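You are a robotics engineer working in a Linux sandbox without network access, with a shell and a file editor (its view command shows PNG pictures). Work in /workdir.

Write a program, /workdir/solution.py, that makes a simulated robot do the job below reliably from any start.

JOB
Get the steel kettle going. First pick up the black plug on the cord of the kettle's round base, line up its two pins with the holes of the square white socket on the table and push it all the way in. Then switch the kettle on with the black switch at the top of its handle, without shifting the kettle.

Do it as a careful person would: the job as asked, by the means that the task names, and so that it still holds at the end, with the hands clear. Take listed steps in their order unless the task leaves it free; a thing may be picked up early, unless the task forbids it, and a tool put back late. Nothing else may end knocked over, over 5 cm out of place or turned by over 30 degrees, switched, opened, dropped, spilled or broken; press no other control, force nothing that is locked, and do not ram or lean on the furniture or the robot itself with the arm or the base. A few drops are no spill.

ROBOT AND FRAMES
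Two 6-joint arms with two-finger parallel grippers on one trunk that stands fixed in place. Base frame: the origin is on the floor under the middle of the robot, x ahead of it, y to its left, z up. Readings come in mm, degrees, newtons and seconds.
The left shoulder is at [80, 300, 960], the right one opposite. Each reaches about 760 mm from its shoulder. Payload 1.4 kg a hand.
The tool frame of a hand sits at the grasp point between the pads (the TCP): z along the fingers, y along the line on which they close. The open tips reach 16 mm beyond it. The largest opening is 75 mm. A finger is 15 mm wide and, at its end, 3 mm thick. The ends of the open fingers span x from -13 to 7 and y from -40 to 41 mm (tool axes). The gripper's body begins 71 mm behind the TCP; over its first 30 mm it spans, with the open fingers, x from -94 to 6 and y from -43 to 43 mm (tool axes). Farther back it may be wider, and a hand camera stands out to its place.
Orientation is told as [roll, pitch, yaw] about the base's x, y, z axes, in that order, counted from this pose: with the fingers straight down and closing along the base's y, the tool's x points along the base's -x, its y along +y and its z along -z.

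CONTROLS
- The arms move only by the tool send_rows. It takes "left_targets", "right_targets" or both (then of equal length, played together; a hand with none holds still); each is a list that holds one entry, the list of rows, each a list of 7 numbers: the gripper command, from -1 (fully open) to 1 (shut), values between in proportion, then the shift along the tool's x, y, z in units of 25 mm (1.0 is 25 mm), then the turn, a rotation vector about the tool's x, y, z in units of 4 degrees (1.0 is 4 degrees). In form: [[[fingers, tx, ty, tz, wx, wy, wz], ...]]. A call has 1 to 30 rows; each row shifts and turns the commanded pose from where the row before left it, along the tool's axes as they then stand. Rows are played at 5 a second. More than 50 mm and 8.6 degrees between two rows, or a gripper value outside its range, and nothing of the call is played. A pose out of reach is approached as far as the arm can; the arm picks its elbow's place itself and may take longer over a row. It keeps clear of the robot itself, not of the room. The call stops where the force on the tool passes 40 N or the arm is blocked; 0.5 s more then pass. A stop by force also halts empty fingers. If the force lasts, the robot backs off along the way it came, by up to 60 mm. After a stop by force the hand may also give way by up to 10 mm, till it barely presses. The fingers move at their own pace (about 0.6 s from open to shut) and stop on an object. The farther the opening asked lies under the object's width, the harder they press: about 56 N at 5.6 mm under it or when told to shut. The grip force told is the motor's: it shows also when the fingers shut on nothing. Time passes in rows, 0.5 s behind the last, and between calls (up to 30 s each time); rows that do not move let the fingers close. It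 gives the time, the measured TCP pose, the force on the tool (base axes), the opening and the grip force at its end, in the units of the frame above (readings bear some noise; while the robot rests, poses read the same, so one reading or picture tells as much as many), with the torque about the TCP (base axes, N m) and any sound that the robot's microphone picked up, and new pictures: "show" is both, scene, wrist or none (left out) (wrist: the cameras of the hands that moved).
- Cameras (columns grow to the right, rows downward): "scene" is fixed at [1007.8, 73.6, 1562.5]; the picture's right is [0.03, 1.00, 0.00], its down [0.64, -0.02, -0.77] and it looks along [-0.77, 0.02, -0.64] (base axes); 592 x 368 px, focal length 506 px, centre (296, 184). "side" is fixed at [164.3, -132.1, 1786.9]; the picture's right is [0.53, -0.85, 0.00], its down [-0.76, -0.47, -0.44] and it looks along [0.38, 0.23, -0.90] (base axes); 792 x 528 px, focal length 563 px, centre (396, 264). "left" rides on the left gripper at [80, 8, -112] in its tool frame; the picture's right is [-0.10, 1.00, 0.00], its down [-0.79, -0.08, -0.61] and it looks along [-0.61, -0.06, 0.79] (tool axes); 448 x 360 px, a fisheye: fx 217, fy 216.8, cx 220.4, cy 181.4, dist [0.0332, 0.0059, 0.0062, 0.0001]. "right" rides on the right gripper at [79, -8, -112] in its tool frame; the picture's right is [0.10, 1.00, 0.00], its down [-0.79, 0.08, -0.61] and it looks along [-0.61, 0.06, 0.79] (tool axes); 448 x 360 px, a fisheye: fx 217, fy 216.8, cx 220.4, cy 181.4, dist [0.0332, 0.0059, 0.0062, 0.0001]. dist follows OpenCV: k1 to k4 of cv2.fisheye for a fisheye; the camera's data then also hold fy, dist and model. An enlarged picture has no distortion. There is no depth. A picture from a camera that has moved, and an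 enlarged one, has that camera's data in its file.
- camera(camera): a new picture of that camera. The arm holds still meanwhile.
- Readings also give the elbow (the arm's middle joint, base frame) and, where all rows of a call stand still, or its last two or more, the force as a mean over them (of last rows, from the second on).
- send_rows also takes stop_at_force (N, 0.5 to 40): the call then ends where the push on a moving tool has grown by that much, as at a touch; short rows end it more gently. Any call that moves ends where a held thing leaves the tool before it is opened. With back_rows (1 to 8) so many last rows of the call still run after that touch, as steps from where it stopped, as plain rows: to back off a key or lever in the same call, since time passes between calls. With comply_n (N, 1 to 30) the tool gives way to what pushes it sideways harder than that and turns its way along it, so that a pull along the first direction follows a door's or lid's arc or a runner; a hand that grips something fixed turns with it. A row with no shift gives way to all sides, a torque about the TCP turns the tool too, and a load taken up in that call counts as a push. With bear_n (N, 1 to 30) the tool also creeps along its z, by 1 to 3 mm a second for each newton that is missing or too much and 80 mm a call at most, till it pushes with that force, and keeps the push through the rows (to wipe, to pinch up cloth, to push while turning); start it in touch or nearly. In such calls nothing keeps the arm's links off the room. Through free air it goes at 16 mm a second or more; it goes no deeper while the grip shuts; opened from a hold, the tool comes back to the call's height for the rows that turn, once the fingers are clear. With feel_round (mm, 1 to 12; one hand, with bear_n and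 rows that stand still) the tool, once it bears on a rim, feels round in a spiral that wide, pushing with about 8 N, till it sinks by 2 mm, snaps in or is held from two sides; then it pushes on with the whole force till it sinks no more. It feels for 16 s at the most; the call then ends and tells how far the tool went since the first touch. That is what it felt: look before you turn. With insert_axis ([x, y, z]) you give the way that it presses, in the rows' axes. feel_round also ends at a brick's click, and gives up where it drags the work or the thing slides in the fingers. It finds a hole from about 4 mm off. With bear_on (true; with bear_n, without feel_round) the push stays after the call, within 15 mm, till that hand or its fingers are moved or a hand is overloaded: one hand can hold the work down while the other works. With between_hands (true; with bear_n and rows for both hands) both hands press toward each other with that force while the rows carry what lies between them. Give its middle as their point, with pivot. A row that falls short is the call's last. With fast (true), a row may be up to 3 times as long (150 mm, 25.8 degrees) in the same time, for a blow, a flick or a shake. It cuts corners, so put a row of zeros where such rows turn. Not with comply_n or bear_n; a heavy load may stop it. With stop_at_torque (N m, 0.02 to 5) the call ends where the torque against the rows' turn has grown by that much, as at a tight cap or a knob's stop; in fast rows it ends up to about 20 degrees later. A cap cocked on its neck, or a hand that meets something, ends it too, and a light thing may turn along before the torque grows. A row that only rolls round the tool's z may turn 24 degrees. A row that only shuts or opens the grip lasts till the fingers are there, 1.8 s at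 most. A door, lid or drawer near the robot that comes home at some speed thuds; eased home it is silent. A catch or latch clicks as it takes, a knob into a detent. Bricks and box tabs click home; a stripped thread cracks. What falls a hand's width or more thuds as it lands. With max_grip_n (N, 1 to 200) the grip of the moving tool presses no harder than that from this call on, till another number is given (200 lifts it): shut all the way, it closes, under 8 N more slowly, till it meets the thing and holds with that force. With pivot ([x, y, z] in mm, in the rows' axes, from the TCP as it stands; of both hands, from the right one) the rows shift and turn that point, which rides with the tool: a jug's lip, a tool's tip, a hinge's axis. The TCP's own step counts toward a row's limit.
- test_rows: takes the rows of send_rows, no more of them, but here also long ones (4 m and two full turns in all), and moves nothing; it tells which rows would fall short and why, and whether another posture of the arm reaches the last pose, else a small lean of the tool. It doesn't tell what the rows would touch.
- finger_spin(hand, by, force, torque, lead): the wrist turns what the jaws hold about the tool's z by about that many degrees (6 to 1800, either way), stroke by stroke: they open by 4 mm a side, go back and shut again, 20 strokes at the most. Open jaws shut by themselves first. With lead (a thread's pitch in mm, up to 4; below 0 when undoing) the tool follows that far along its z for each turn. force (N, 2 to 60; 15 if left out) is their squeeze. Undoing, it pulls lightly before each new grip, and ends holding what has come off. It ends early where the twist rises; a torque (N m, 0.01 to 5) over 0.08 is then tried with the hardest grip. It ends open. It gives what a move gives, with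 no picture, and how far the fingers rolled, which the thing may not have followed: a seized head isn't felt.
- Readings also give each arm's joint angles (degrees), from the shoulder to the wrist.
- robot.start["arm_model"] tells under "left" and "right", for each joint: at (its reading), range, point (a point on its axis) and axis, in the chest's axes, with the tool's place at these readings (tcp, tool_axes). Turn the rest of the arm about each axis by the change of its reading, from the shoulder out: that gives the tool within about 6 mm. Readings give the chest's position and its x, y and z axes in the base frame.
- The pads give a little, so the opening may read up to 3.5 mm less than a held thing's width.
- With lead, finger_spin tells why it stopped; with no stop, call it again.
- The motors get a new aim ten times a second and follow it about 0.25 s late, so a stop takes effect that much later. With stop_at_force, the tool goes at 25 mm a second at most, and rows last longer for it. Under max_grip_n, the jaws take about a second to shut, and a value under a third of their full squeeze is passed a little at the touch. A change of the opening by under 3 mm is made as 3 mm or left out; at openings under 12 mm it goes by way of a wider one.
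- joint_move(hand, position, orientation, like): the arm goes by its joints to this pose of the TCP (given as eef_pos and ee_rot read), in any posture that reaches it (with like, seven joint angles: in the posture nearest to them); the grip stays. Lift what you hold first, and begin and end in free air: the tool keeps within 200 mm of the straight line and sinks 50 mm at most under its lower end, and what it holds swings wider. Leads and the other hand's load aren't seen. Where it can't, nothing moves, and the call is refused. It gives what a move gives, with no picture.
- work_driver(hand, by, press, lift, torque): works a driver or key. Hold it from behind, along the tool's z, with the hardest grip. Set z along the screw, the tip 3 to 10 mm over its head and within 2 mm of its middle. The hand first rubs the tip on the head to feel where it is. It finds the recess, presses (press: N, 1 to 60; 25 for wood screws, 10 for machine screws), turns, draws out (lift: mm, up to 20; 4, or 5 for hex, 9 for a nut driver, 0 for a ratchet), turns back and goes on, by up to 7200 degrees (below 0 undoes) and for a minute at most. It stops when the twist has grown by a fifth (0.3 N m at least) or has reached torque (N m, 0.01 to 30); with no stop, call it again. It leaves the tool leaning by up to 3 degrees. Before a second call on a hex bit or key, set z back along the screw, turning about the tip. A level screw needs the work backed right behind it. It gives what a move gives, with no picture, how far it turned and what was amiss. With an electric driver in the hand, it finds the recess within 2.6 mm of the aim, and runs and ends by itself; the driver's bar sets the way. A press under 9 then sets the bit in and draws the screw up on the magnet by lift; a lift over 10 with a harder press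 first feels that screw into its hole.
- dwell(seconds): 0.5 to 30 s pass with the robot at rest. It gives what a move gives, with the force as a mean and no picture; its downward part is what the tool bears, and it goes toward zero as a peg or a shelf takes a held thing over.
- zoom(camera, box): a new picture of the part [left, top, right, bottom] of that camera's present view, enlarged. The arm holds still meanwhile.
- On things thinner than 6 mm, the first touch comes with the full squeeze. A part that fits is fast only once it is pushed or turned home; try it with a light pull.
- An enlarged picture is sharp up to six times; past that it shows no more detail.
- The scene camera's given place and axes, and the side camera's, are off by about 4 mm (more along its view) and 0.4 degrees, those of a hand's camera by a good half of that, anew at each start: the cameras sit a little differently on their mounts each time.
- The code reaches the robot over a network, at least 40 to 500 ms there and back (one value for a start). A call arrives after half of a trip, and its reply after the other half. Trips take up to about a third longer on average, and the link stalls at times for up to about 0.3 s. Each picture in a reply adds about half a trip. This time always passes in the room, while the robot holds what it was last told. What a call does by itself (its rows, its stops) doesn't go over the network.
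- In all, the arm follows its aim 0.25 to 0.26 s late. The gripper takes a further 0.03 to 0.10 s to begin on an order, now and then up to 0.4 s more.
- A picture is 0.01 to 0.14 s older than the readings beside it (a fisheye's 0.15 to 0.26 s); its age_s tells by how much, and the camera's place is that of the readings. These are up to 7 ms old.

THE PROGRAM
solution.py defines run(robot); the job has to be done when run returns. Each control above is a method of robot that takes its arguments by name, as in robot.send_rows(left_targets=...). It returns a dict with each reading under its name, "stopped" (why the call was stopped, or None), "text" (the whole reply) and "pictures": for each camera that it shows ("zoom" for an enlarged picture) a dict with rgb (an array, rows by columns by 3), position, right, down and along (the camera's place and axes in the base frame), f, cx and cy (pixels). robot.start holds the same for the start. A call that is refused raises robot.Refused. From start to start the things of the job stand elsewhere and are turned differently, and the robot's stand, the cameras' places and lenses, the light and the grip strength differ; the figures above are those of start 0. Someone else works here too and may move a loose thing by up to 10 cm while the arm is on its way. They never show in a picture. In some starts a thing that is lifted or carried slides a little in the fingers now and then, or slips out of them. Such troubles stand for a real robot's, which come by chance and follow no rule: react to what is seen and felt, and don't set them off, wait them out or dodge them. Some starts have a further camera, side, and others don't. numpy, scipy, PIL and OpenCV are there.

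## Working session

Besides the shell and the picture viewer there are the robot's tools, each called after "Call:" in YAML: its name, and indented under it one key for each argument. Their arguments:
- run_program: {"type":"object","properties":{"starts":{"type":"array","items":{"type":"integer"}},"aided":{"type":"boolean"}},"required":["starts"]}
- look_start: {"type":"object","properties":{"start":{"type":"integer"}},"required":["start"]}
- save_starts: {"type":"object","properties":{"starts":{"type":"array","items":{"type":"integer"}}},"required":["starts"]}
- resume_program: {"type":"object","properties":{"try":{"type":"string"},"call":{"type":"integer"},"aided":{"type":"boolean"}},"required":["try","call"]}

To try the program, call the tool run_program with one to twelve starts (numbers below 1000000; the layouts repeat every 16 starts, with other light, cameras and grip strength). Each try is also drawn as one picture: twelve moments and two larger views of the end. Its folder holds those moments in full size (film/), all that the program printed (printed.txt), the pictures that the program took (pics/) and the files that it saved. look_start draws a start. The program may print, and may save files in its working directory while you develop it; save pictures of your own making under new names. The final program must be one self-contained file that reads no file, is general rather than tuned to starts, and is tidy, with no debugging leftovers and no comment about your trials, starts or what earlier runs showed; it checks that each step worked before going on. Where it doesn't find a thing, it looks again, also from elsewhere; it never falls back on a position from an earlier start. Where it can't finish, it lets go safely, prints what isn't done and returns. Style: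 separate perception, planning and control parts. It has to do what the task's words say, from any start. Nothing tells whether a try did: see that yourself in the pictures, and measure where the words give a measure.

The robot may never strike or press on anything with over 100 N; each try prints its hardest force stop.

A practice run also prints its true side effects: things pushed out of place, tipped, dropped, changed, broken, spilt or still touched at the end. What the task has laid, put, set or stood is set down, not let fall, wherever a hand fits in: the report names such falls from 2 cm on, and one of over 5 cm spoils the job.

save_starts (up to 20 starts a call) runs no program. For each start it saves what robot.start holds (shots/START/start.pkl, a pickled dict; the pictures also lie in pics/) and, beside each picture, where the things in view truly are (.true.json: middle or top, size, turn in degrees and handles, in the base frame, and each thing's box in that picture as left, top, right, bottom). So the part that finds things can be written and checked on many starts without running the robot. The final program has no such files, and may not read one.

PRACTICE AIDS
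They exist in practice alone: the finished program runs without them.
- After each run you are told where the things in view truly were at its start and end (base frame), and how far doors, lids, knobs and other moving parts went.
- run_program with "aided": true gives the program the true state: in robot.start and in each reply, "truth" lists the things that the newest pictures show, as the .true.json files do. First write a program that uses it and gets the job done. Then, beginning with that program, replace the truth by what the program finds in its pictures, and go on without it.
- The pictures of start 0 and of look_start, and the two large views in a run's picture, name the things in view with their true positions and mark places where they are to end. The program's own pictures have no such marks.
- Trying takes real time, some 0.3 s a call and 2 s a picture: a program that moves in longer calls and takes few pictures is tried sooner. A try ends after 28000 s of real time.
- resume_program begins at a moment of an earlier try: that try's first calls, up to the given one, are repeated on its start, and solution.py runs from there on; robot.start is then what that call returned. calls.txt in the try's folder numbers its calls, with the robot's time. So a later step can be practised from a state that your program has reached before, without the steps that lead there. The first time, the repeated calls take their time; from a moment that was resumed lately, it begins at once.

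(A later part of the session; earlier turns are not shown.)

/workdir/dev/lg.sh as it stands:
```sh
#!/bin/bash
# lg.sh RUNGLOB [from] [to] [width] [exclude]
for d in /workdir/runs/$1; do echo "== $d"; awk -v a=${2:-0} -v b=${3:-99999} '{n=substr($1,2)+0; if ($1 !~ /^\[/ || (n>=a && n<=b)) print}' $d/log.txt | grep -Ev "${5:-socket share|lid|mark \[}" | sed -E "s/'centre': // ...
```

```bash
cd /workdir/dev && cat src/10_geometry.py src/40_plan.py
```

```text
"""Plug the kettle's cord into the table socket, then press the kettle's switch.

Lengths are in mm, angles in degrees, poses are 4x4 matrices in the base frame.
The file has five parts: geometry, perception, planning, control and the job itself.
"""
import collections
import contextlib
import itertools

import cv2
import numpy as np
from scipy import ndimage
from scipy.optimize import least_squares
from scipy.spatial.transform import Rotation

# ======================================================================================
# Geometry
# ======================================================================================

UP = np.array([0.0, 0.0, 1.0])
FINGERS_DOWN = np.diag([-1.0, 1.0, -1.0])


def pose(rotation=np.eye(3), position=(0, 0, 0)):
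    T = np.eye(4)
    T[:3, :3], T[:3, 3] = rotation, position
    return T


def inverse(T):
    return pose(T[:3, :3].T, -T[:3, :3].T @ T[:3, 3])


def apply(T, points):
    return np.asarray(points, float) @ T[:3, :3].T + T[:3, 3]


def shifted(T, by):
    return pose(T[:3, :3], T[:3, 3] + by)


def turn(vector):
    return Rotation.from_rotvec(vector, degrees=True).as_matrix()


def turn_vector(rotation):
    return Rotation.from_matrix(rotation).as_rotvec(degrees=True)


def motion(six):
    """The pose of a shift (first three numbers) and a rotation vector (last three)."""
    return pose(turn(six[3:6]), six[:3])


def motion_vector(T):
    return np.r_[T[:3, 3], turn_vector(T[:3, :3])]


def unit(vectors):
    return vectors / (np.linalg.norm(vectors, axis=-1, keepdims=True) + 1e-12)


def heading(vector):
    return np.degrees(np.arctan2(vector[1], vector[0]))


def direction(angle):
    a = np.radians(angle)
    return np.stack([np.cos(a), np.sin(a), np.zeros_like(a)], -1)


def wrap(angle):
    return (angle + 180) % 360 - 180


def angle_between(a, b):
    return np.degrees(np.arccos(np.clip(unit(a) @ unit(b), -1, 1)))


def hand_pose(position, yaw, lean, sideways=0):
    """Fingers pointing down, leaned forward by lean, the hand facing yaw."""
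    R = Rotation.from_euler("xyz", [sideways, -lean, yaw], degrees=True).as_matrix()
    return pose(R @ FINGERS_DOWN, position)


class Kinematics:
    """Forward and inverse kinematics of one arm, built from the robot's arm model."""

    HOME = np.array([0.0, 0, 90, 90, 90, 0])  # upper arm upright, fingers straight down

    def __init__(self, start, side):
        model = start["arm_model"][side]
        real = [i for i, axis in enumerate(model["axis"]) if any(axis)]
        T = pose(np.array(start["chest axes"]).T, start["chest position"])
        points, axes = [], []
        for i, home in zip(real, self.HOME):
            point, axis = np.array(model["point"][i]), np.array(model["axis"][i])
            points.append(apply(T, point))
            axes.append(np.round(T[:3, :3] @ axis))
            R = turn(axis * (home - model["at"][i]))
            T = T @ pose(R, point - R @ point)
        self.points, self.axes = np.array(points), np.array(axes)
        self.limits = np.array(model["range"])[real]
        self.home_tool = pose(FINGERS_DOWN, apply(T, model["tcp"]))
        self.home_wrist = np.r_[self.points[5, :2], self.points[4, 2]]
        fore = self.points[3] - self.points[2]
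        self.straight_elbow = self.HOME[2] - np.degrees(np.arctan2(fore[0], fore[2]))
        self.offsets = np.zeros(6)  # true joint angles less their readings; the limits hold for the readings

    def links(self, q):
        """How each of the six links has moved from HOME; q may be a stack of postures."""
        q = np.radians(q - self.HOME)
        T, moved = np.eye(4), []
        for i, (point, axis) in enumerate(zip(self.points, self.axes)):
            K = np.cross(np.eye(3), axis)
            a = q[..., i, None, None]
            R = np.eye(3) + np.sin(a) * K + (1 - np.cos(a)) * K @ K
            step = np.zeros(q.shape[:-1] + (4, 4))
            step[..., :3, :3], step[..., :3, 3], step[..., 3, 3] = R, point - R @ point, 1
            T = T @ step
            moved.append(T)
        return moved

    def tool(self, q):
        return self.links(q)[-1] @ self.home_tool

    def jacobian(self, q, point):
        """Shift (mm) of a point on the tool, and the tool's turn, per radian of each joint."""
        columns = []
        for T, origin, axis in zip(self.links(q), self.points, self.axes):
            axis = T[:3, :3] @ axis
            columns.append(np.r_[np.cross(axis, point - apply(T, origin)), axis])
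        return np.array(columns).T

    def joints(self, T, margin=0.0):
        """The elbow-up posture for a tool pose; None if it isn't margin inside the limits."""
        base, shoulder, elbow, hinge = self.points[:4]
        wrist = apply(T @ inverse(self.home_tool), self.home_wrist) - base
        swing = heading(wrist)
        unswing = turn(-swing * UP)
        rest = Rotation.from_matrix(unswing @ T[:3, :3] @ FINGERS_DOWN)
        pitch, tilt, roll = rest.as_euler("YXZ", degrees=True)
        reach = unswing @ wrist + base - shoulder - turn([0, pitch, 0]) @ (self.home_wrist - hinge)
        upper, fore = elbow - shoulder, hinge - elbow
        a, b, c = (np.hypot(v[0], v[2]) for v in (upper, fore, reach))
        if not abs(a - b) < c < a + b:
            return None
        lift = np.degrees(np.arctan2(reach[0], reach[2]) - np.arccos((a * a + c * c - b * b) / (2 * a * c)))
        bend = np.degrees(np.arccos((c * c - a * a - b * b) / (2 * a * b)) - np.arctan2(fore[0], fore[2]))
        q = self.HOME + np.array([swing, lift, bend, pitch - lift - bend, tilt, roll]) * self.axes.sum(1)
        return q if self.room(q) >= margin else None

    def room(self, q):
        """Degrees left to the nearest joint limit, or to the end of the reach, where a degree buys little."""
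        q = q - self.offsets
        return min(np.min(q - self.limits[:, 0]), np.min(self.limits[:, 1] - q), (q[2] - self.straight_elbow - 8) / 2.5)

    def within_limits(self, joints):
        """The nearest readings that keep off the limits, and off a straight elbow, which could flip over."""
        bend = max(self.straight_elbow + 12 - joints[2], 0)
        bent = joints + bend * np.array([0, -0.5, 1, -0.5, 0, 0])
        return np.clip(bent, self.limits[:, 0] + 1, self.limits[:, 1] - 1)


# ======================================================================================
# Planning
# ======================================================================================

SHELF = (np.array([30.0, 0, 819]), np.array([124.0, 425, 33]))  # the trunk's shelf: middle, half size
GAZE = turn([25, 0, 0]) @ UP  # a line of sight of the hand camera that passes the fingers
JOINT_MARGIN = 6.0  # degrees kept from the joint limits in free moves
WIDE_OPEN = 75.0
FINGER_TIP = 16.0  # how far the tips reach beyond the TCP
FINGER = np.array([[7.0, -70], [7, FINGER_TIP], [-5, FINGER_TIP], [-82, -70]])  # its outline in the tool's x and z


def finger_shapes(tool, opening):
    """The corners of the two fingers, which thicken toward their roots."""
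    x, z = np.tile(FINGER, (2, 1)).T
    y = opening / 2 + np.r_[np.zeros(4), 3 + 0.35 * (FINGER_TIP - FINGER[:, 1])]
    return [apply(tool, np.c_[x, side * y, z]) for side in (-1, 1)]


def ball_row(a, b, radius, count):
    return np.c_[np.linspace(a, b, count), np.full(count, radius)]


def hand_balls(opening):
    """Balls (x, y, z, radius in the tool frame) round the gripper's body, camera and upper fingers."""
    balls = [ball_row((-44, 0, -110), (-44, 0, -190), 35, 4), ball_row((0, 0, -127), (65, 0, -127), 15, 4),
             [(88, 0, -124, 27), (-92, 0, -100, 24)]]
    for side in (-1, 1):
        y = side * opening / 2
        balls += [ball_row((-90, 28 * side, -80), (-5, 28 * side, -80), 20, 4),
                  ball_row((-72, y + 18 * side, -60), (-4, y + 18 * side, -60), 15, 5),
                  ball_row((-45, y + 9 * side, -36), (-3, y + 9 * side, -36), 13, 3)]
    return np.concatenate(balls)


def finger_balls(opening):
    """Balls round the fingers' ends."""
    balls = []
    for side in (-1, 1):
        y = side * opening / 2
        balls += [(-3, y + 2 * side, 9, 7), (-12, y + 3 * side, -2, 8), (1, y + 3 * side, -2, 8),
                  (-22, y + 6 * side, -17, 11), (-2, y + 6 * side, -17, 11)]
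    return np.array(balls, float)


def box_distance(points, middle, half):
    beyond = np.abs(points - middle) - half
    return np.linalg.norm(np.maximum(beyond, 0), axis=-1) + np.minimum(beyond.max(-1), 0)


def straight(kinematics, start, goal):
    """Postures along the straight way between two tool poses, or None if it leaves the reach."""
    step = motion_vector(inverse(start) @ goal)
    count = int(max(np.linalg.norm(step[:3]) / 15, np.linalg.norm(step[3:]) / 5)) + 1
    postures = []
    for k in range(count, 0, -1):
        postures.insert(0, kinematics.joints(start @ motion(step * k / count)))
        if postures[0] is None:
            return None
    return np.array(postures)


class Obstacles:
    """What the arm has to keep off: the trunk's shelf, the idle hand, the socket and the kettle."""

    def __init__(self, idle_hand):
        self.boxes = [SHELF, (np.array(idle_hand) + (-10, 0, 190), np.array([110.0, 85, 210]))]
        self.socket = self.kettle = None

    @property
    def table(self):
        return self.socket[2, 3] - SOCKET_HEIGHT

    def open_place(self):
        """A place between the socket and the kettle, a little nearer to the robot."""
        between = (self.socket + self.kettle)[:3, 3] / 2
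        return between - 75 * unit(between * (1, 1, 0))

    def distance(self, points):
        gaps = [box_distance(points, *box) for box in self.boxes]
        if self.socket is not None:
            gaps.append(box_distance(apply(inverse(self.socket), points), (0, 0, -19), (44, 44, 19)))
        if self.kettle is not None:
            gaps.append(self.kettle_distance(points))
        return np.min(gaps, axis=0)

    def kettle_distance(self, points):
        local = apply(inverse(self.kettle), points)
        out = np.hypot(local[..., 0], local[..., 1]) - np.interp(local[..., 2], *KETTLE_PROFILE)
        over = local[..., 2] - KETTLE_HEIGHT
        body = np.where(over > 0, np.hypot(np.maximum(out, 0), over), 0.95 * out)
        return np.min([body, box_distance(local, (90, 0, 128), (44, 17, 83)),
                       box_distance(local, (-68, 0, 178), (23, 16, 22))], axis=0)


class Planner:
    """Collision checks and joint-space paths for one arm. Postures here are true joint angles."""

    def __init__(self, kinematics, obstacles):
        self.kinematics, self.obstacles = kinematics, obstacles
        self.floor = -np.inf  # free moves stay above this height, clear of things that aren't modelled
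        _, shoulder, elbow, hinge = kinematics.points[:4]
        wrist = kinematics.home_wrist
        self.link_balls = {
            1: ball_row((shoulder + elbow) / 2, elbow, 42, 4),
            2: ball_row(elbow + 60 * UP, hinge, 42, 7),
            3: np.r_[ball_row(hinge, hinge + (45, 0, -25), 44, 2), ball_row(wrist, wrist + (72, 0, 0), 42, 3)]}

    def gaps(self, postures, opening, floor):
        """For each posture the least gap of the arm and hand, and that of the fingers' ends."""
        links = self.kinematics.links(np.atleast_2d(postures))
        tool = links[-1] @ self.kinematics.home_tool

        def gap(frames, balls):
            middles = np.einsum("nij,bj->nbi", frames[:, :3, :3], balls[:, :3]) + frames[:, None, :3, 3]
            return (np.minimum(self.obstacles.distance(middles), middles[..., 2] - floor) - balls[:, 3]).min(1)

        arm = [gap(links[i], balls) for i, balls in self.link_balls.items()]
        return np.min(arm + [gap(tool, hand_balls(opening))], axis=0), gap(tool, finger_balls(opening))

    def clearance(self, postures, opening=75):
        return np.minimum(*self.gaps(postures, opening, self.floor))

    def passable(self, a, b, opening, gap):
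        """Whether the straight joint move keeps the gap; near its ends it need only be as clear as they are."""
        count = int(np.abs(b - a).max() / 1.5) + 3
        clear = self.clearance(np.linspace(a, b, count), opening)
        steps = np.arange(count)
        return np.all(clear >= np.minimum(gap, np.minimum(clear[0] + steps, clear[-1] + steps[::-1]) - 2))

    def raised(self, q):
        """Postures above a posture, some of them leaned further to stay within reach."""
        T = self.kinematics.tool(q)
        outward = unit((T[:3, 3] - self.kinematics.points[0]) * (1, 1, 0))
        for height, (back, lean) in itertools.product((50, 120, 200, 290), ((0, 0), (0, 25), (70, 0))):
            R = turn(lean * np.cross(outward, UP)) @ T[:3, :3]
            above = self.kinematics.joints(pose(R, T[:3, 3] + height * UP - back * outward), JOINT_MARGIN)
            if above is not None:
                yield above

    def path(self, start, goal, opening=75, gap=30):
        """The shortest clear chain of postures from start to goal, or None."""
        if self.passable(start, goal, opening, gap):
            return [start, goal]
        extra = [p for t in (0, 0.33, 0.67, 1) for p in self.raised(start + t * (goal - start))]
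        nodes = [start, goal] + [p for p in extra if self.clearance(p, opening)[0] > gap]
        queue, done = [(0.0, [0])], set()
        while queue:
            queue.sort(key=lambda entry: entry[0] + self.effort(nodes[entry[1][-1]], goal))
            cost, chain = queue.pop(0)
            last = chain[-1]
            if last in done or (last and not self.passable(nodes[chain[-2]], nodes[last], opening, gap)):
                continue
            if last == 1:
                return [nodes[i] for i in chain]
            done.add(last)
            queue += [(cost + self.effort(nodes[last], nodes[i]) + 5, chain + [i])
                      for i in range(len(nodes)) if i not in done]
        return None

    def viewpoint(self, mount, point, distance, swing, lean, sideways=0):
        """A clear posture whose camera sees a point past the fingers, or None.

        swing turns the hand away from the arm's own direction to the point.
        """
        yaw = heading(point - self.kinematics.points[0]) + swing
        R = hand_pose(point, yaw, lean, sideways)[:3, :3]
        camera = point - distance * R @ mount[:3, :3] @ GAZE
        q = self.kinematics.joints(pose(R, camera - R @ mount[:3, 3]), JOINT_MARGIN)
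        if q is None or self.clearance(q)[0] < 25:
            return None
        sight = np.linspace(point + 40 * unit(camera - point), camera, 20)
        return q if self.obstacles.distance(sight).min() > 12 else None

    @staticmethod
    def effort(a, b):
        return np.linalg.norm((b - a) * (1.5, 1.5, 1, 0.6, 0.6, 0.4))
```

View /workdir/runs/038_start858041/film.png

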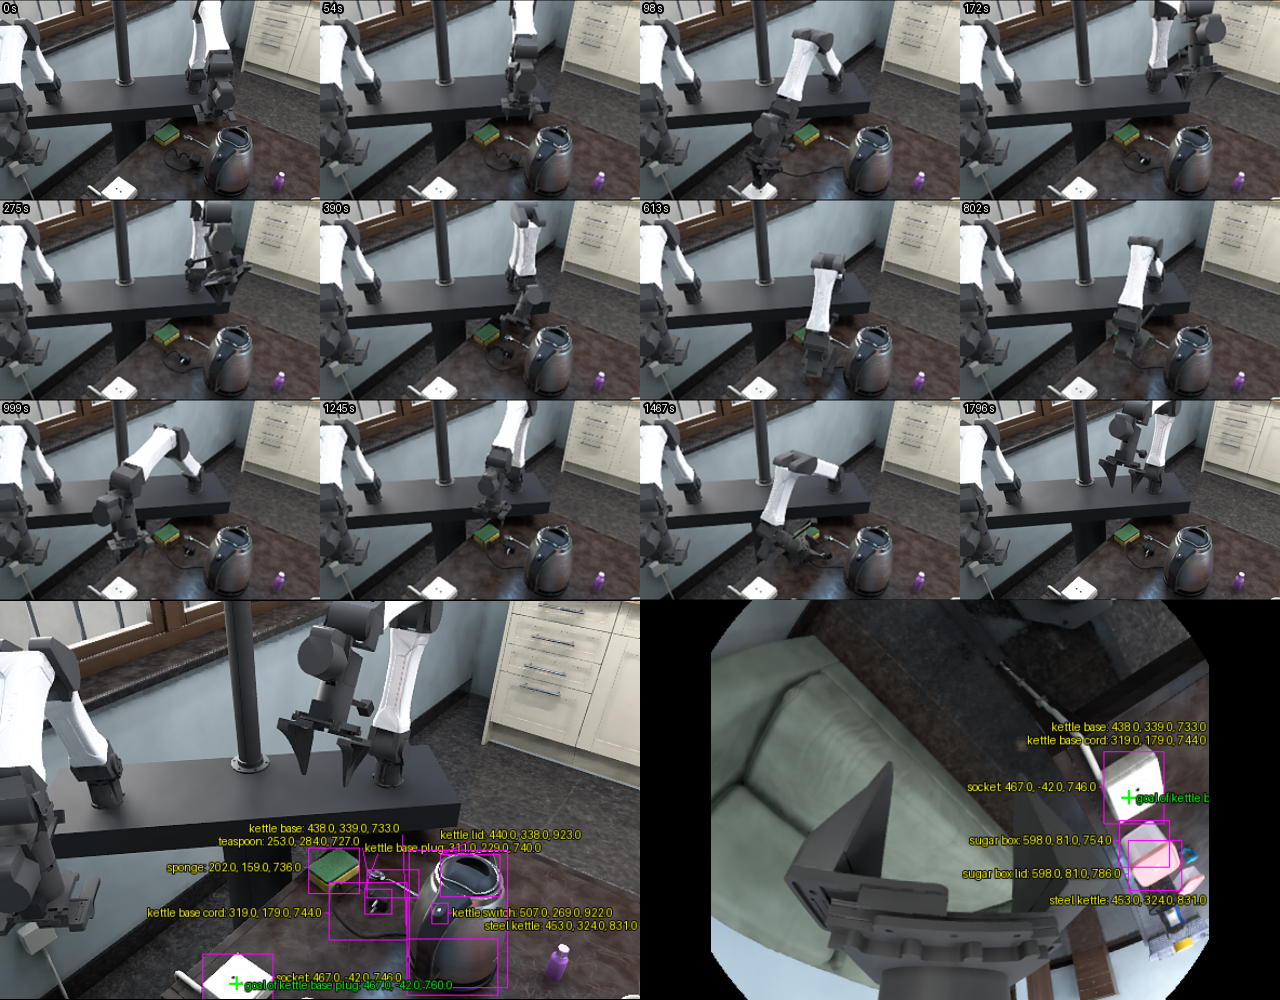

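```bash
cd /workdir/dev && ./lg.sh '038_*' 40 62 260; ls ../runs/038_start858041/pics | sed -n 1,80p | tr '\n' ' '
```

```text
== /workdir/runs/038_start858041
[40] grasp yaw -90 lean -33 tilt 89 cord -133
[40] closing [0. 1. 0.] rest (array([363., 213., 754.]), -133, 14) from [363. 213. 739.]
[43] refit 0.97 [362.9 213.73 738.17] [-94.7 -84.8 53.26] [-0.6 0.7 0.6 1.5 -2. -0.5] {[353, 202, 740], yaw: 46, tilt: 90}
[45] refit 0.97 [362.91 211.5 737.38] [-98.8 -84.3 56.15] [-0.9 -1.6 -1.5 -1.3 -0.3 0.4] {[353, 202, 740], yaw: 46, tilt: 90}
[47] refit 0.99 [363.06 211.1 736.84] [-95.1 -84.6 53.62] [-0.6 -0.1 -0.4 1.2 0.3 -0.2] {[353, 202, 740], yaw: 46, tilt: 90}
[49] refit 0.99 [364.45 211.9 737.14] [-89.4 -83.7 48.45] [0.4 1.5 -0.5 0.6 0.5 0.9] {[354, 203, 740], yaw: 48, tilt: 90}
[49] held 39.3 [-1.4 -0.5 0.8 1.7 1.1 1.2]
[51] carried -133 lean 32 pad [18.9 0.1 -0.3] 39.3
[52] refit 0.93 [365.67 210.5 810.6 ] [-0.2 -17.9 -42.3 ] [0.1 -0.2 -0.3 0.4 -3.5 -0. ] {[353, 204, 800], yaw: -42, tilt: 15}
[62] tile [362.66 213.06 752.49] T
110_left.json 110_left.png 112_left.json 112_left.png 113_zoom.json 113_zoom.png 115_zoom.json 115_zoom.png 117_zoom.json 117_zoom.png 120_zoom.json 120_zoom.png 122_zoom.json 122_zoom.png 125_left.json 125_left.png 127_zoom.json 127_zoom.png 129_zoom.json 129_zoom.png 131_zoom.json 131_zoom.png 134_zoom.json 134_zoom.png 136_zoom.json 136_zoom.png 138_zoom.json 138_zoom.png 140_zoom.json 140_zoom.png 143_zoom.json 143_zoom.png 146_zoom.json 146_zoom.png 148_zoom.json 148_zoom.png 151_zoom.json 151_zoom.png 153_zoom.json 153_zoom.png 157_zoom.json 157_zoom.png 159_zoom.json 159_zoom.png 161_zoom.json 161_zoom.png 163_zoom.json 163_zoom.png 167_zoom.json 167_zoom.png 178_zoom.json 178_zoom.png 180_zoom.json 180_zoom.png 183_zoom.json 183_zoom.png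 185_zoom.json 185_zoom.png 188_zoom.json 188_zoom.png 190_zoom.json 190_zoom.png 192_zoom.json 192_zoom.png 195_zoom.json 195_zoom.png 198_zoom.json 198_zoom.png 200_zoom.json 200_zoom.png 203_zoom.json 203_zoom.png 205_zoom.json 205_zoom.png 207_zoom.json 207_zoom.png 210_zoom.json 210_zoom.png 221_zoom.json 221_zoom.png 
```

```bash
cd /workdir/dev && cat src/60_control.py src/70_scout.py src/74_switch.py
```

```text
# ======================================================================================
# Control
# ======================================================================================

JOINT_FRICTION = np.array([0.1, 0.6, 0.2, 0.2, 0.3, 0.22])  # how far a moving joint trails its aim
JOINT_STIFFNESS = np.array([80.0, 80, 80, 10, 10, 10])  # N m per radian
MOST_SAG = np.array([3.0, 3, 3, 8, 8, 3])  # an aim makes up for no more than this
ROW_UNITS = np.array([25.0, 25, 25, 4, 4, 4])


class Failure(Exception):
    """A step of the job could not be done."""


@contextlib.contextmanager
def attempt(step):
    """Report a failure of a step and go on."""
    try:
        yield
    except Failure as failure:
        print(f"{step} broke off: {failure}.")


def persist(step, *arguments):
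    """Do a step, and once more if it fails."""
    with attempt("A first try"):
        return step(*arguments)
    return step(*arguments)


class Arm:
    """One arm. Its joints hang on springs: aim is the posture, as read, that the motors are told to hold."""

    def __init__(self, robot, side):
        self.robot, self.side = robot, side
        self.kinematics = Kinematics(robot.start, side)
        self.sounds = ""  # all that the microphone has picked up
        self.read(robot.start)
        self.aim = self.joints.copy()
        self.sag = np.zeros(6)  # how far steady loads keep the joints from their aims
        self.way = np.zeros(6)  # the way each joint last moved, from -1 to 1
        self.grip = -1.0
        self.lens = View(robot.start["pictures"][side])
        self.read_mount = inverse(self.kinematics.tool(self.joints)) @ self.lens.pose
        self.calibration = Calibration(self.kinematics, self.read_mount)

    def call(self, control, **arguments):
        try:
            reply = getattr(self.robot, control)(**arguments)
        except self.robot.Refused as refusal:
            raise Failure(f"{control} was refused: {refusal}") from None
        self.sounds += str(reply.get("heard") or "")
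        return reply

    def read(self, reply):
        R = Rotation.from_euler("xyz", reply[self.side + "_ee_rot"], degrees=True).as_matrix()
        solved = self.kinematics.joints(pose(R @ FINGERS_DOWN, reply[self.side + "_eef_pos"]), -np.inf)
        coarse = np.delete(reply[self.side + "_joint angles"], 2)
        self.joints = coarse if solved is None or np.abs(solved - coarse).max() > 1 else solved
        self.opening = reply[self.side + "_opening"]
        self.force = np.array(reply[self.side + "_force"])  # DEV

    @property
    def posture(self):
        """The true joint angles, as far as they are known."""
        return self.calibration.true_joints(self.joints)

    @property
    def tool(self):
        return self.kinematics.tool(self.posture)

    @property
    def shut(self):
        return self.grip == 1

    # ---- Moving

    def play(self, aims):
        """Send a row for each aim, and more where a step is long. A stop by the robot is a Failure."""
        chain = [self.aim]
        for aim in map(self.kinematics.within_limits, aims):
            step = motion_vector(inverse(self.kinematics.tool(chain[-1])) @ self.kinematics.tool(aim))
            count = int(max(np.linalg.norm(step[:3]) / 35, np.linalg.norm(step[3:]) / 6.5)) + 1
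            chain += list(np.linspace(chain[-1], aim, count + 1)[1:])
        for first in range(0, len(chain) - 1, 30):
            part = np.array(chain[first:first + 31])
            tools = self.kinematics.tool(part)
            steps = [motion_vector(inverse(a) @ b) / ROW_UNITS for a, b in zip(tools, tools[1:])]
            rows = [[self.grip, *step.tolist()] for step in steps]
            reply = self.call("send_rows", **{self.side + "_targets": [rows]})
            self.read(reply)
            self.aim = part[-1]
            if reply["stopped"] or "out of reach" in reply["text"]:
                self.aim, self.sag, self.way = self.joints.copy(), np.zeros(6), np.zeros(6)
                raise Failure(reply["stopped"] or "a pose was out of reach")

    def follow(self, postures, speed=120, learn=1.0):
        """Go through true postures at about speed mm/s, aiming past them by the sag and the friction.

        learn is the share of the remaining miss that is then put down to sag.
        """
        corners = self.calibration.read_joints(np.array([self.posture, *postures]))
        dense = np.concatenate([np.linspace(a, b, 25) for a, b in zip(corners, corners[1:])])
        tools = self.kinematics.tool(dense)
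        turns = Rotation.from_matrix(tools[:, :3, :3])
        steps = np.maximum(np.linalg.norm(np.diff(tools[:, :3, 3], axis=0), axis=1),
                           5 * np.degrees((turns[:-1].inv() * turns[1:]).magnitude()))
        run = np.r_[0, np.cumsum(steps + 1e-9)]
        count = int(np.ceil(run[-1] / (speed / 5))) + 2
        pace = np.minimum(1, np.minimum(np.arange(count) + 1, count - np.arange(count)) / 3)
        marks = np.r_[0, np.cumsum(pace)] / pace.sum() * run[-1]
        rows = np.array([np.interp(marks, run, joint) for joint in dense.T]).T
        aims = []
        for before, joints in zip(rows, rows[1:]):
            self.way = np.clip(self.way + (joints - before) / 0.12, -1, 1)
            aims.append(joints + self.sag + self.way * JOINT_FRICTION)
        self.play(aims)
        self.sag = np.clip(self.sag + learn * (rows[-1] - self.joints), -MOST_SAG, MOST_SAG)

    def move(self, T, speed=50, learn=1.0):
        """Go straight to a tool pose."""
        postures = straight(self.kinematics, self.tool, T)
        if postures is None:
            raise Failure("a straight move is out of reach")
        self.follow(postures, speed, learn)

    def settle(self, T, tolerance=1.0, tries=5):
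        """Close in on a nearby tool pose; returns the distance that is left."""
        for _ in range(tries):
            off = motion_vector(inverse(self.tool) @ T)
            if np.linalg.norm(off[:3]) < tolerance and np.linalg.norm(off[3:]) < tolerance:
                break
            self.move(T, 30, learn=0.5)
        return np.linalg.norm(T[:3, 3] - self.tool[:3, 3])

    def press(self, force, point, tools):
        """Push with a force at a point, by aiming past each of some tool poses in turn."""
        aims = []
        for posture in (self.kinematics.joints(T, -np.inf) for T in tools):
            if posture is not None:
                torques = self.kinematics.jacobian(posture, point)[:3].T @ force / 1000
                slack = self.calibration.read_joints(posture) + self.sag + self.way * JOINT_FRICTION
                aims.append(slack + np.degrees(torques / JOINT_STIFFNESS))
        if not aims:
            raise Failure("a push is out of reach")
        self.play([*np.linspace(self.aim, aims[0], 6)[1:], *aims[1:]])

    def relax(self):
        """Stop pushing. The arm springs back meanwhile, so this takes a few goes."""
        self.way = np.zeros(6)
        for _ in range(3):
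            with attempt("Easing off"):
                self.press(np.zeros(3), self.tool[:3, 3], [self.tool])

    def set_opening(self, opening):
        self.grip = 1 - 2 * opening / WIDE_OPEN
        self.play([self.aim] * 3)

    # ---- Looking

    def place(self, view):
        """Give a hand camera's view its calibrated pose."""
        solved = self.kinematics.joints(view.pose @ inverse(self.read_mount), -np.inf)
        view.joints = self.joints if solved is None else solved
        view.pose = self.calibration.camera(view.joints)
        return view

    def picture(self):
        return self.place(View(self.call("camera", camera=self.side)["pictures"][self.side]))

    def close_up(self, point, radius):
        """An enlarged view of a ball round a point."""
        camera = self.calibration.camera(self.joints)
        middle = np.clip(self.lens.project(point, camera), 0, self.lens.size)
        half = max(self.lens.focal[0] * np.arctan2(radius, np.linalg.norm(point - camera[:3, 3])), 12)
        box = [int(v) for v in np.r_[np.maximum(middle - half, 0), np.minimum(middle + half + 1, self.lens.size)]]
        return self.place(View(self.call("zoom", camera=self.side, box=box)["pictures"]["zoom"]))


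# ======================================================================================
# The job
# ======================================================================================

LOOKOUT_HEIGHT = 1030.0  # of the TCP while the table is still unknown
LOOKOUT_FLOOR = 965.0
WORK_HEIGHT = 760.0  # only a first guess; the holes' spacing gives the socket's real height
CORD_REACH = 520.0  # how far from the kettle the plug is looked for

# Stances of the camera: distance, swing, lean and sideways lean.
FAR_STANCES = [(440, 0, 30), (470, 0, 40), (450, 25, 30), (450, -25, 30), (460, 0, 30, 20), (460, 0, 30, -20)]
NEAR_STANCES = [(220, 0, 30), (220, 0, 45), (220, 40, 35), (220, -40, 35), (220, 0, 35, 25), (220, 0, 35, -25)]
KETTLE_STANCES = [(260, 0, 28), (260, -35, 33), (260, 35, 33), (300, 15, 40), (300, -15, 40), (260, 0, 48)]
SEARCH_STANCES = [(330, 0, 10), (330, 0, 20), (330, 40, 15), (400, 0, 20), (400, 40, 20), (400, 0, 30)]


class Scout:
    """Carries the hand camera about to find and measure the socket, the kettle and the plug."""

    def __init__(self, arm, planner):
        self.arm, self.planner, self.things = arm, planner, planner.obstacles
        self.foot = arm.kinematics.points[0] * (1, 1, 0)

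    def go(self, posture):
        """Move to a posture by a clear path; False if there is none."""
        path = None if posture is None else self.planner.path(self.arm.posture, posture, self.arm.opening)
        if path is not None:
            self.arm.follow(path[1:], 150)
        elif posture is not None: print('no path', posture)  # DEV
        return path is not None

    def rise(self):
        """Lift the hand from its starting pose, leaning it as it nears the top of its reach."""
        start = self.arm.tool
        self.arm.move(shifted(start, 22 * UP), 40)
        self.arm.move(hand_pose(start[:3, 3] + 70 * UP, 0, 12), 60)
        self.arm.move(hand_pose(np.r_[start[:2, 3], LOOKOUT_HEIGHT - 10], 0, 25), 100)

    def back_off(self):
        """Draw the hand up from what it touched; at the edge of its reach, back along the fingers as well."""
        arm = self.arm
        for up, back in ((APPROACH, 0), (30, 20), (10, 35), (25, 0), (12, 0)):
            postures = straight(arm.kinematics, arm.tool, withdrawn(arm.tool, up) @ pose(position=-back * UP))
            if postures is not None:
                with attempt("Backing off"):
                    arm.follow(postures, 40)
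                    return

    def lookout(self, yaw, reach=290, lean=30):
        """Go to a pose high over the table; False if there is no way."""
        T = hand_pose(self.foot + reach * direction(yaw) + LOOKOUT_HEIGHT * UP, yaw, lean)
        return self.go(self.arm.kinematics.joints(T, JOINT_MARGIN))

    def panorama(self, height):
        """Wide views from high up, each with the places at a height that it shows within reach."""
        self.planner.floor = LOOKOUT_FLOOR
        around = level_grid(700, 8)
        places = self.foot + height * UP + around[(around[:, 0] > 90) & (np.linalg.norm(around, axis=1) < 700)]
        for (reach, lean), yaw in itertools.product(((290, 30), (350, 24), (250, 38)), (0, -35, -65, 35, 70)):
            if self.lookout(yaw, reach, lean):
                view = self.arm.picture()
                yield view, places[view.shows(view.project(places), 8)]

    def close_ups(self, point, radius, stances):
        """Enlarged views of a point from those of the stances that the arm can take."""
        for stance in stances:
            if self.go(self.planner.viewpoint(self.arm.calibration.mount, point, *stance)):
                yield self.arm.close_up(point, radius)

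    # ---- The socket

    def find_socket(self):
        TAG[0] = 'survey'  # DEV
        for wide, places in self.panorama(WORK_HEIGHT):
            for place in white_patches(wide, places):
                view = self.arm.close_up(place, 100)
                socket = measure_socket(view, pose(position=place), yaw_known=False)
                if socket is not None:
                    self.arm.calibration.add(view, socket)
                    return
        raise Failure("the socket was not found")

    def calibrate(self, stances):
        TAG[0] = 'calib'  # DEV
        calibration = self.arm.calibration
        for view in self.close_ups(calibration.socket[:3, 3] - 10 * UP, 90, stances):
            socket = measure_socket(view, calibration.socket)
            if socket is not None:
                calibration.add(view, socket)
        self.things.socket = calibration.socket
        print('calibrated', len(calibration.sightings), self.arm.kinematics.offsets, calibration.socket[:3, 3]); EXTRA.update(offsets=self.arm.kinematics.offsets, mount=calibration.mount, S=calibration.socket)  # DEV

    # ---- The kettle

    def find_kettle(self):
        """Measure the kettle where it was last seen, or else search the table for it."""
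        TAG[0] = 'kettle'  # DEV
        table = self.things.table
        last = [] if self.things.kettle is None else [np.r_[self.things.kettle[:2, 3], table]]
        spotted = (places[lid_scores(view, places).argmax()] for view, places in self.panorama(table))
        for place in itertools.chain(last, spotted):
            kettle = self.measure_kettle(place)
            if kettle is not None:
                self.things.kettle, self.planner.floor = kettle, table + 75
                return
        raise Failure("the kettle was not found")

    def measure_kettle(self, place):
        """The pose of the kettle near a place, from its lid and the sign on its switch; None if it isn't there."""
        around = level_grid(114, 1)
        around = around[np.abs(np.linalg.norm(around, axis=1) - SWITCH_MARK[0]) < 14] + SWITCH_MARK[2] * UP
        places, lids, sightings = place + level_grid(40, 2), [], []
        for view in self.close_ups(place + KETTLE_HEIGHT * UP, 140, KETTLE_STANCES):
            scores = lid_scores(view, places)
            lid = places[scores.argmax()]
            pixel = find_mark(view, lid + around) if scores.max() > 0.12 else None
            print('   lid', round(scores.max(), 2), lid, pixel)  # DEV
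            if pixel is not None:
                lids.append(lid)
                sightings.append((view, pixel))
            for three in itertools.combinations(sightings, 3):
                mark, miss = triangulate(three)
                print('   mark', mark, miss)  # DEV
                if miss < 4:
                    rotation = turn(heading(mark - np.median(lids, axis=0)) * UP)
                    return pose(rotation, mark - rotation @ SWITCH_MARK)
        return None

    # ---- The plug

    def find_plug(self, first):
        """Search for the plug, beginning at a likely place, and measure its pose."""
        TAG[0] = 'plug'  # DEV
        for place in self.spot_plug(first):
            plug = self.measure_plug(place)
            if plug is not None:
                return plug
        raise Failure("the plug was not found")

    def spot_plug(self, first):
        """Places that look like the plug, tile by tile: on the table within the cord's reach, and on the socket."""
        socket, kettle = self.things.socket[:3, 3], self.things.kettle[:3, 3]
        first = np.r_[first[:2], self.things.table + STANDING]
        tiles = [tile for tile in first + level_grid(700, 140) if np.linalg.norm(tile - kettle) < CORD_REACH]
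        tiles.sort(key=lambda tile: np.linalg.norm(tile - first) + 0.2 * np.linalg.norm(tile - socket))
        tiles.insert(2, socket + STANDING * UP)
        for tile in tiles:
            TAG[0] = 'tile'  # DEV
            for view in itertools.islice(self.close_ups(tile, 125, SEARCH_STANCES), 1):
                poses, scores = spot_plugs(view, tile + level_grid(100, 50), 24, UPRIGHT)
                print('   tile', tile, 'T')  # DEV
                TAG[0] = 'plug'  # DEV
                yield from poses[best_apart(poses[:, :3, 3], scores, 30, 4 if tile is tiles[0] else 2), :3, 3]

    def measure_plug(self, place):
        """The pose of the plug near a place, once two views agree on it; None if none do."""
        found, scores = [], []
        for swing in (0, 45, -45, 85, -85, 20):
            stances = [(220, swing, 15), (240, swing, 25), (300, swing, 15), (380, swing, 20)]
            for view in itertools.islice(self.close_ups(place, 60, stances), 1):
                plug, score = recognise_plug(view, place)
                show('plug', view, plug, score)  # DEV
                scores.append(score)
                if score > GOOD_FIT:
                    for other, its_score in found:
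                        apart = motion_vector(inverse(other) @ plug)
                        if max(score, its_score) > SURE_FIT and max(map(np.linalg.norm, np.split(apart, 2))) < 12:
                            return other @ motion(apart / 2)
                    found.append((plug, score))
                if score == max(scores):
                    place = plug[:3, 3]
            if scores and not found and (len(scores) > 1 or scores[0] < 0.62):
                break
        return None


class Switcher:
    """Presses the kettle's switch down with the shut fingers."""

    def __init__(self, arm, scout):
        self.arm, self.scout, self.things = arm, scout, scout.things

    def switch_on(self):
        for _ in range(4):
            self.arm.set_opening(WIDE_OPEN)
            persist(self.scout.find_kettle)
            with attempt("Pressing the switch"):
                self.press()
            self.arm.relax()
            self.scout.back_off()
            self.arm.set_opening(WIDE_OPEN)
            if self.lamp_lit():
                return
        raise Failure("the kettle's lamp does not light up")

    def lamp_lit(self):
        TAG[0] = 'lamp'  # DEV
        kettle = self.things.kettle
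        views = self.scout.close_ups(apply(kettle, PILOT_LAMP), 70, KETTLE_STANCES)
        return any(lamp_is_lit(view, kettle) for view in itertools.islice(views, 3))

    def approach(self):
        """Bring the shut fingers over the switch by sight, and return the tool pose that touches it."""
        TAG[0] = 'switch'  # DEV
        arm = self.arm
        touch = switch_touch(self.scout.planner)
        if touch is None or not self.scout.go(arm.kinematics.joints(shifted(touch, 40 * UP))):
            raise Failure("there is no way to the switch")
        arm.set_opening(0)
        mark = apply(self.things.kettle, SWITCH_MARK)
        for height in (20, 12, 9):
            view = arm.close_up(mark, 50)
            pixel = find_mark(view, mark + level_grid(12, 0.5))
            if pixel is None:
                raise Failure("the switch isn't where it should be")
            ray = view.rays(pixel)
            shift = view.position + ray * (ray @ (mark - view.position)) - mark
            print('   mark shift', shift)  # DEV
            mark, touch = mark + shift, shifted(touch, shift)
            arm.settle(shifted(touch, height * UP), 2)
        return touch

    def miss(self, touch):
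        return apply(self.arm.tool, SHUT_TIP) - apply(touch, SHUT_TIP)

    def land(self, touch):
        """Dab at the switch till the tips come down in the right place; returns the pose to aim at for that."""
        aimed = touch
        for _ in range(8):
            self.arm.move(shifted(aimed, -6 * UP), 15, learn=0)
            miss = self.miss(touch) * (1, 1, 0)
            print('land', self.miss(touch).round(1))  # DEV
            if np.linalg.norm(miss) < 3:
                return aimed
            aimed = shifted(aimed, -0.7 * miss)
            self.arm.move(shifted(aimed, 10 * UP), 30, learn=0)
        raise Failure("the fingers don't come down on the switch")

    def press(self):
        """Press harder and harder till the lamp lights up or the switch has gone all the way."""
        arm, kettle = self.arm, self.things.kettle
        touch = self.approach()
        aimed = self.land(touch)
        way = -unit(UP + 0.15 * kettle[:3, 0])
        for force in (2, 3, 4, 5, 7, 9, 11, 14, 17, 20, 24, 28):
            arm.press(force * way, apply(arm.tool, SHUT_TIP), [shifted(aimed, min(self.miss(touch)[2], 0) * UP)])
            view, miss = arm.close_up(apply(touch, SHUT_TIP), 65), self.miss(touch)
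            print('press', force, miss.round(1), arm.force, truth('kettle switch'))  # DEV
            if lamp_is_lit(view, kettle) or -miss[2] > SWITCH_TRAVEL + 4 + 0.5 * force:
                return
            if np.hypot(*miss[:2]) > 6 + 0.35 * force:
                raise Failure("the fingers slid off the switch")


def run(robot):
    arm = Arm(robot, "left")
    scout = Scout(arm, Planner(arm.kinematics, Obstacles(robot.start["right_eef_pos"])))
    undone = "the plug is not in the socket and the kettle is not switched on"
    try:
        scout.rise()
        persist(scout.find_socket)
        persist(scout.calibrate, FAR_STANCES)
        persist(scout.find_kettle)
        persist(scout.calibrate, NEAR_STANCES)
        Plugger(arm, scout).plug_in()
        undone = "the plug is in, but the kettle is not switched on"
        Switcher(arm, scout).switch_on()
        print("The plug is in and the kettle's lamp is lit.")
    except Failure as failure:
        print(f"Not done: {undone} ({failure}).")
    with attempt("Moving the hand clear"):
        arm.set_opening(WIDE_OPEN)
        scout.lookout(-35)
```

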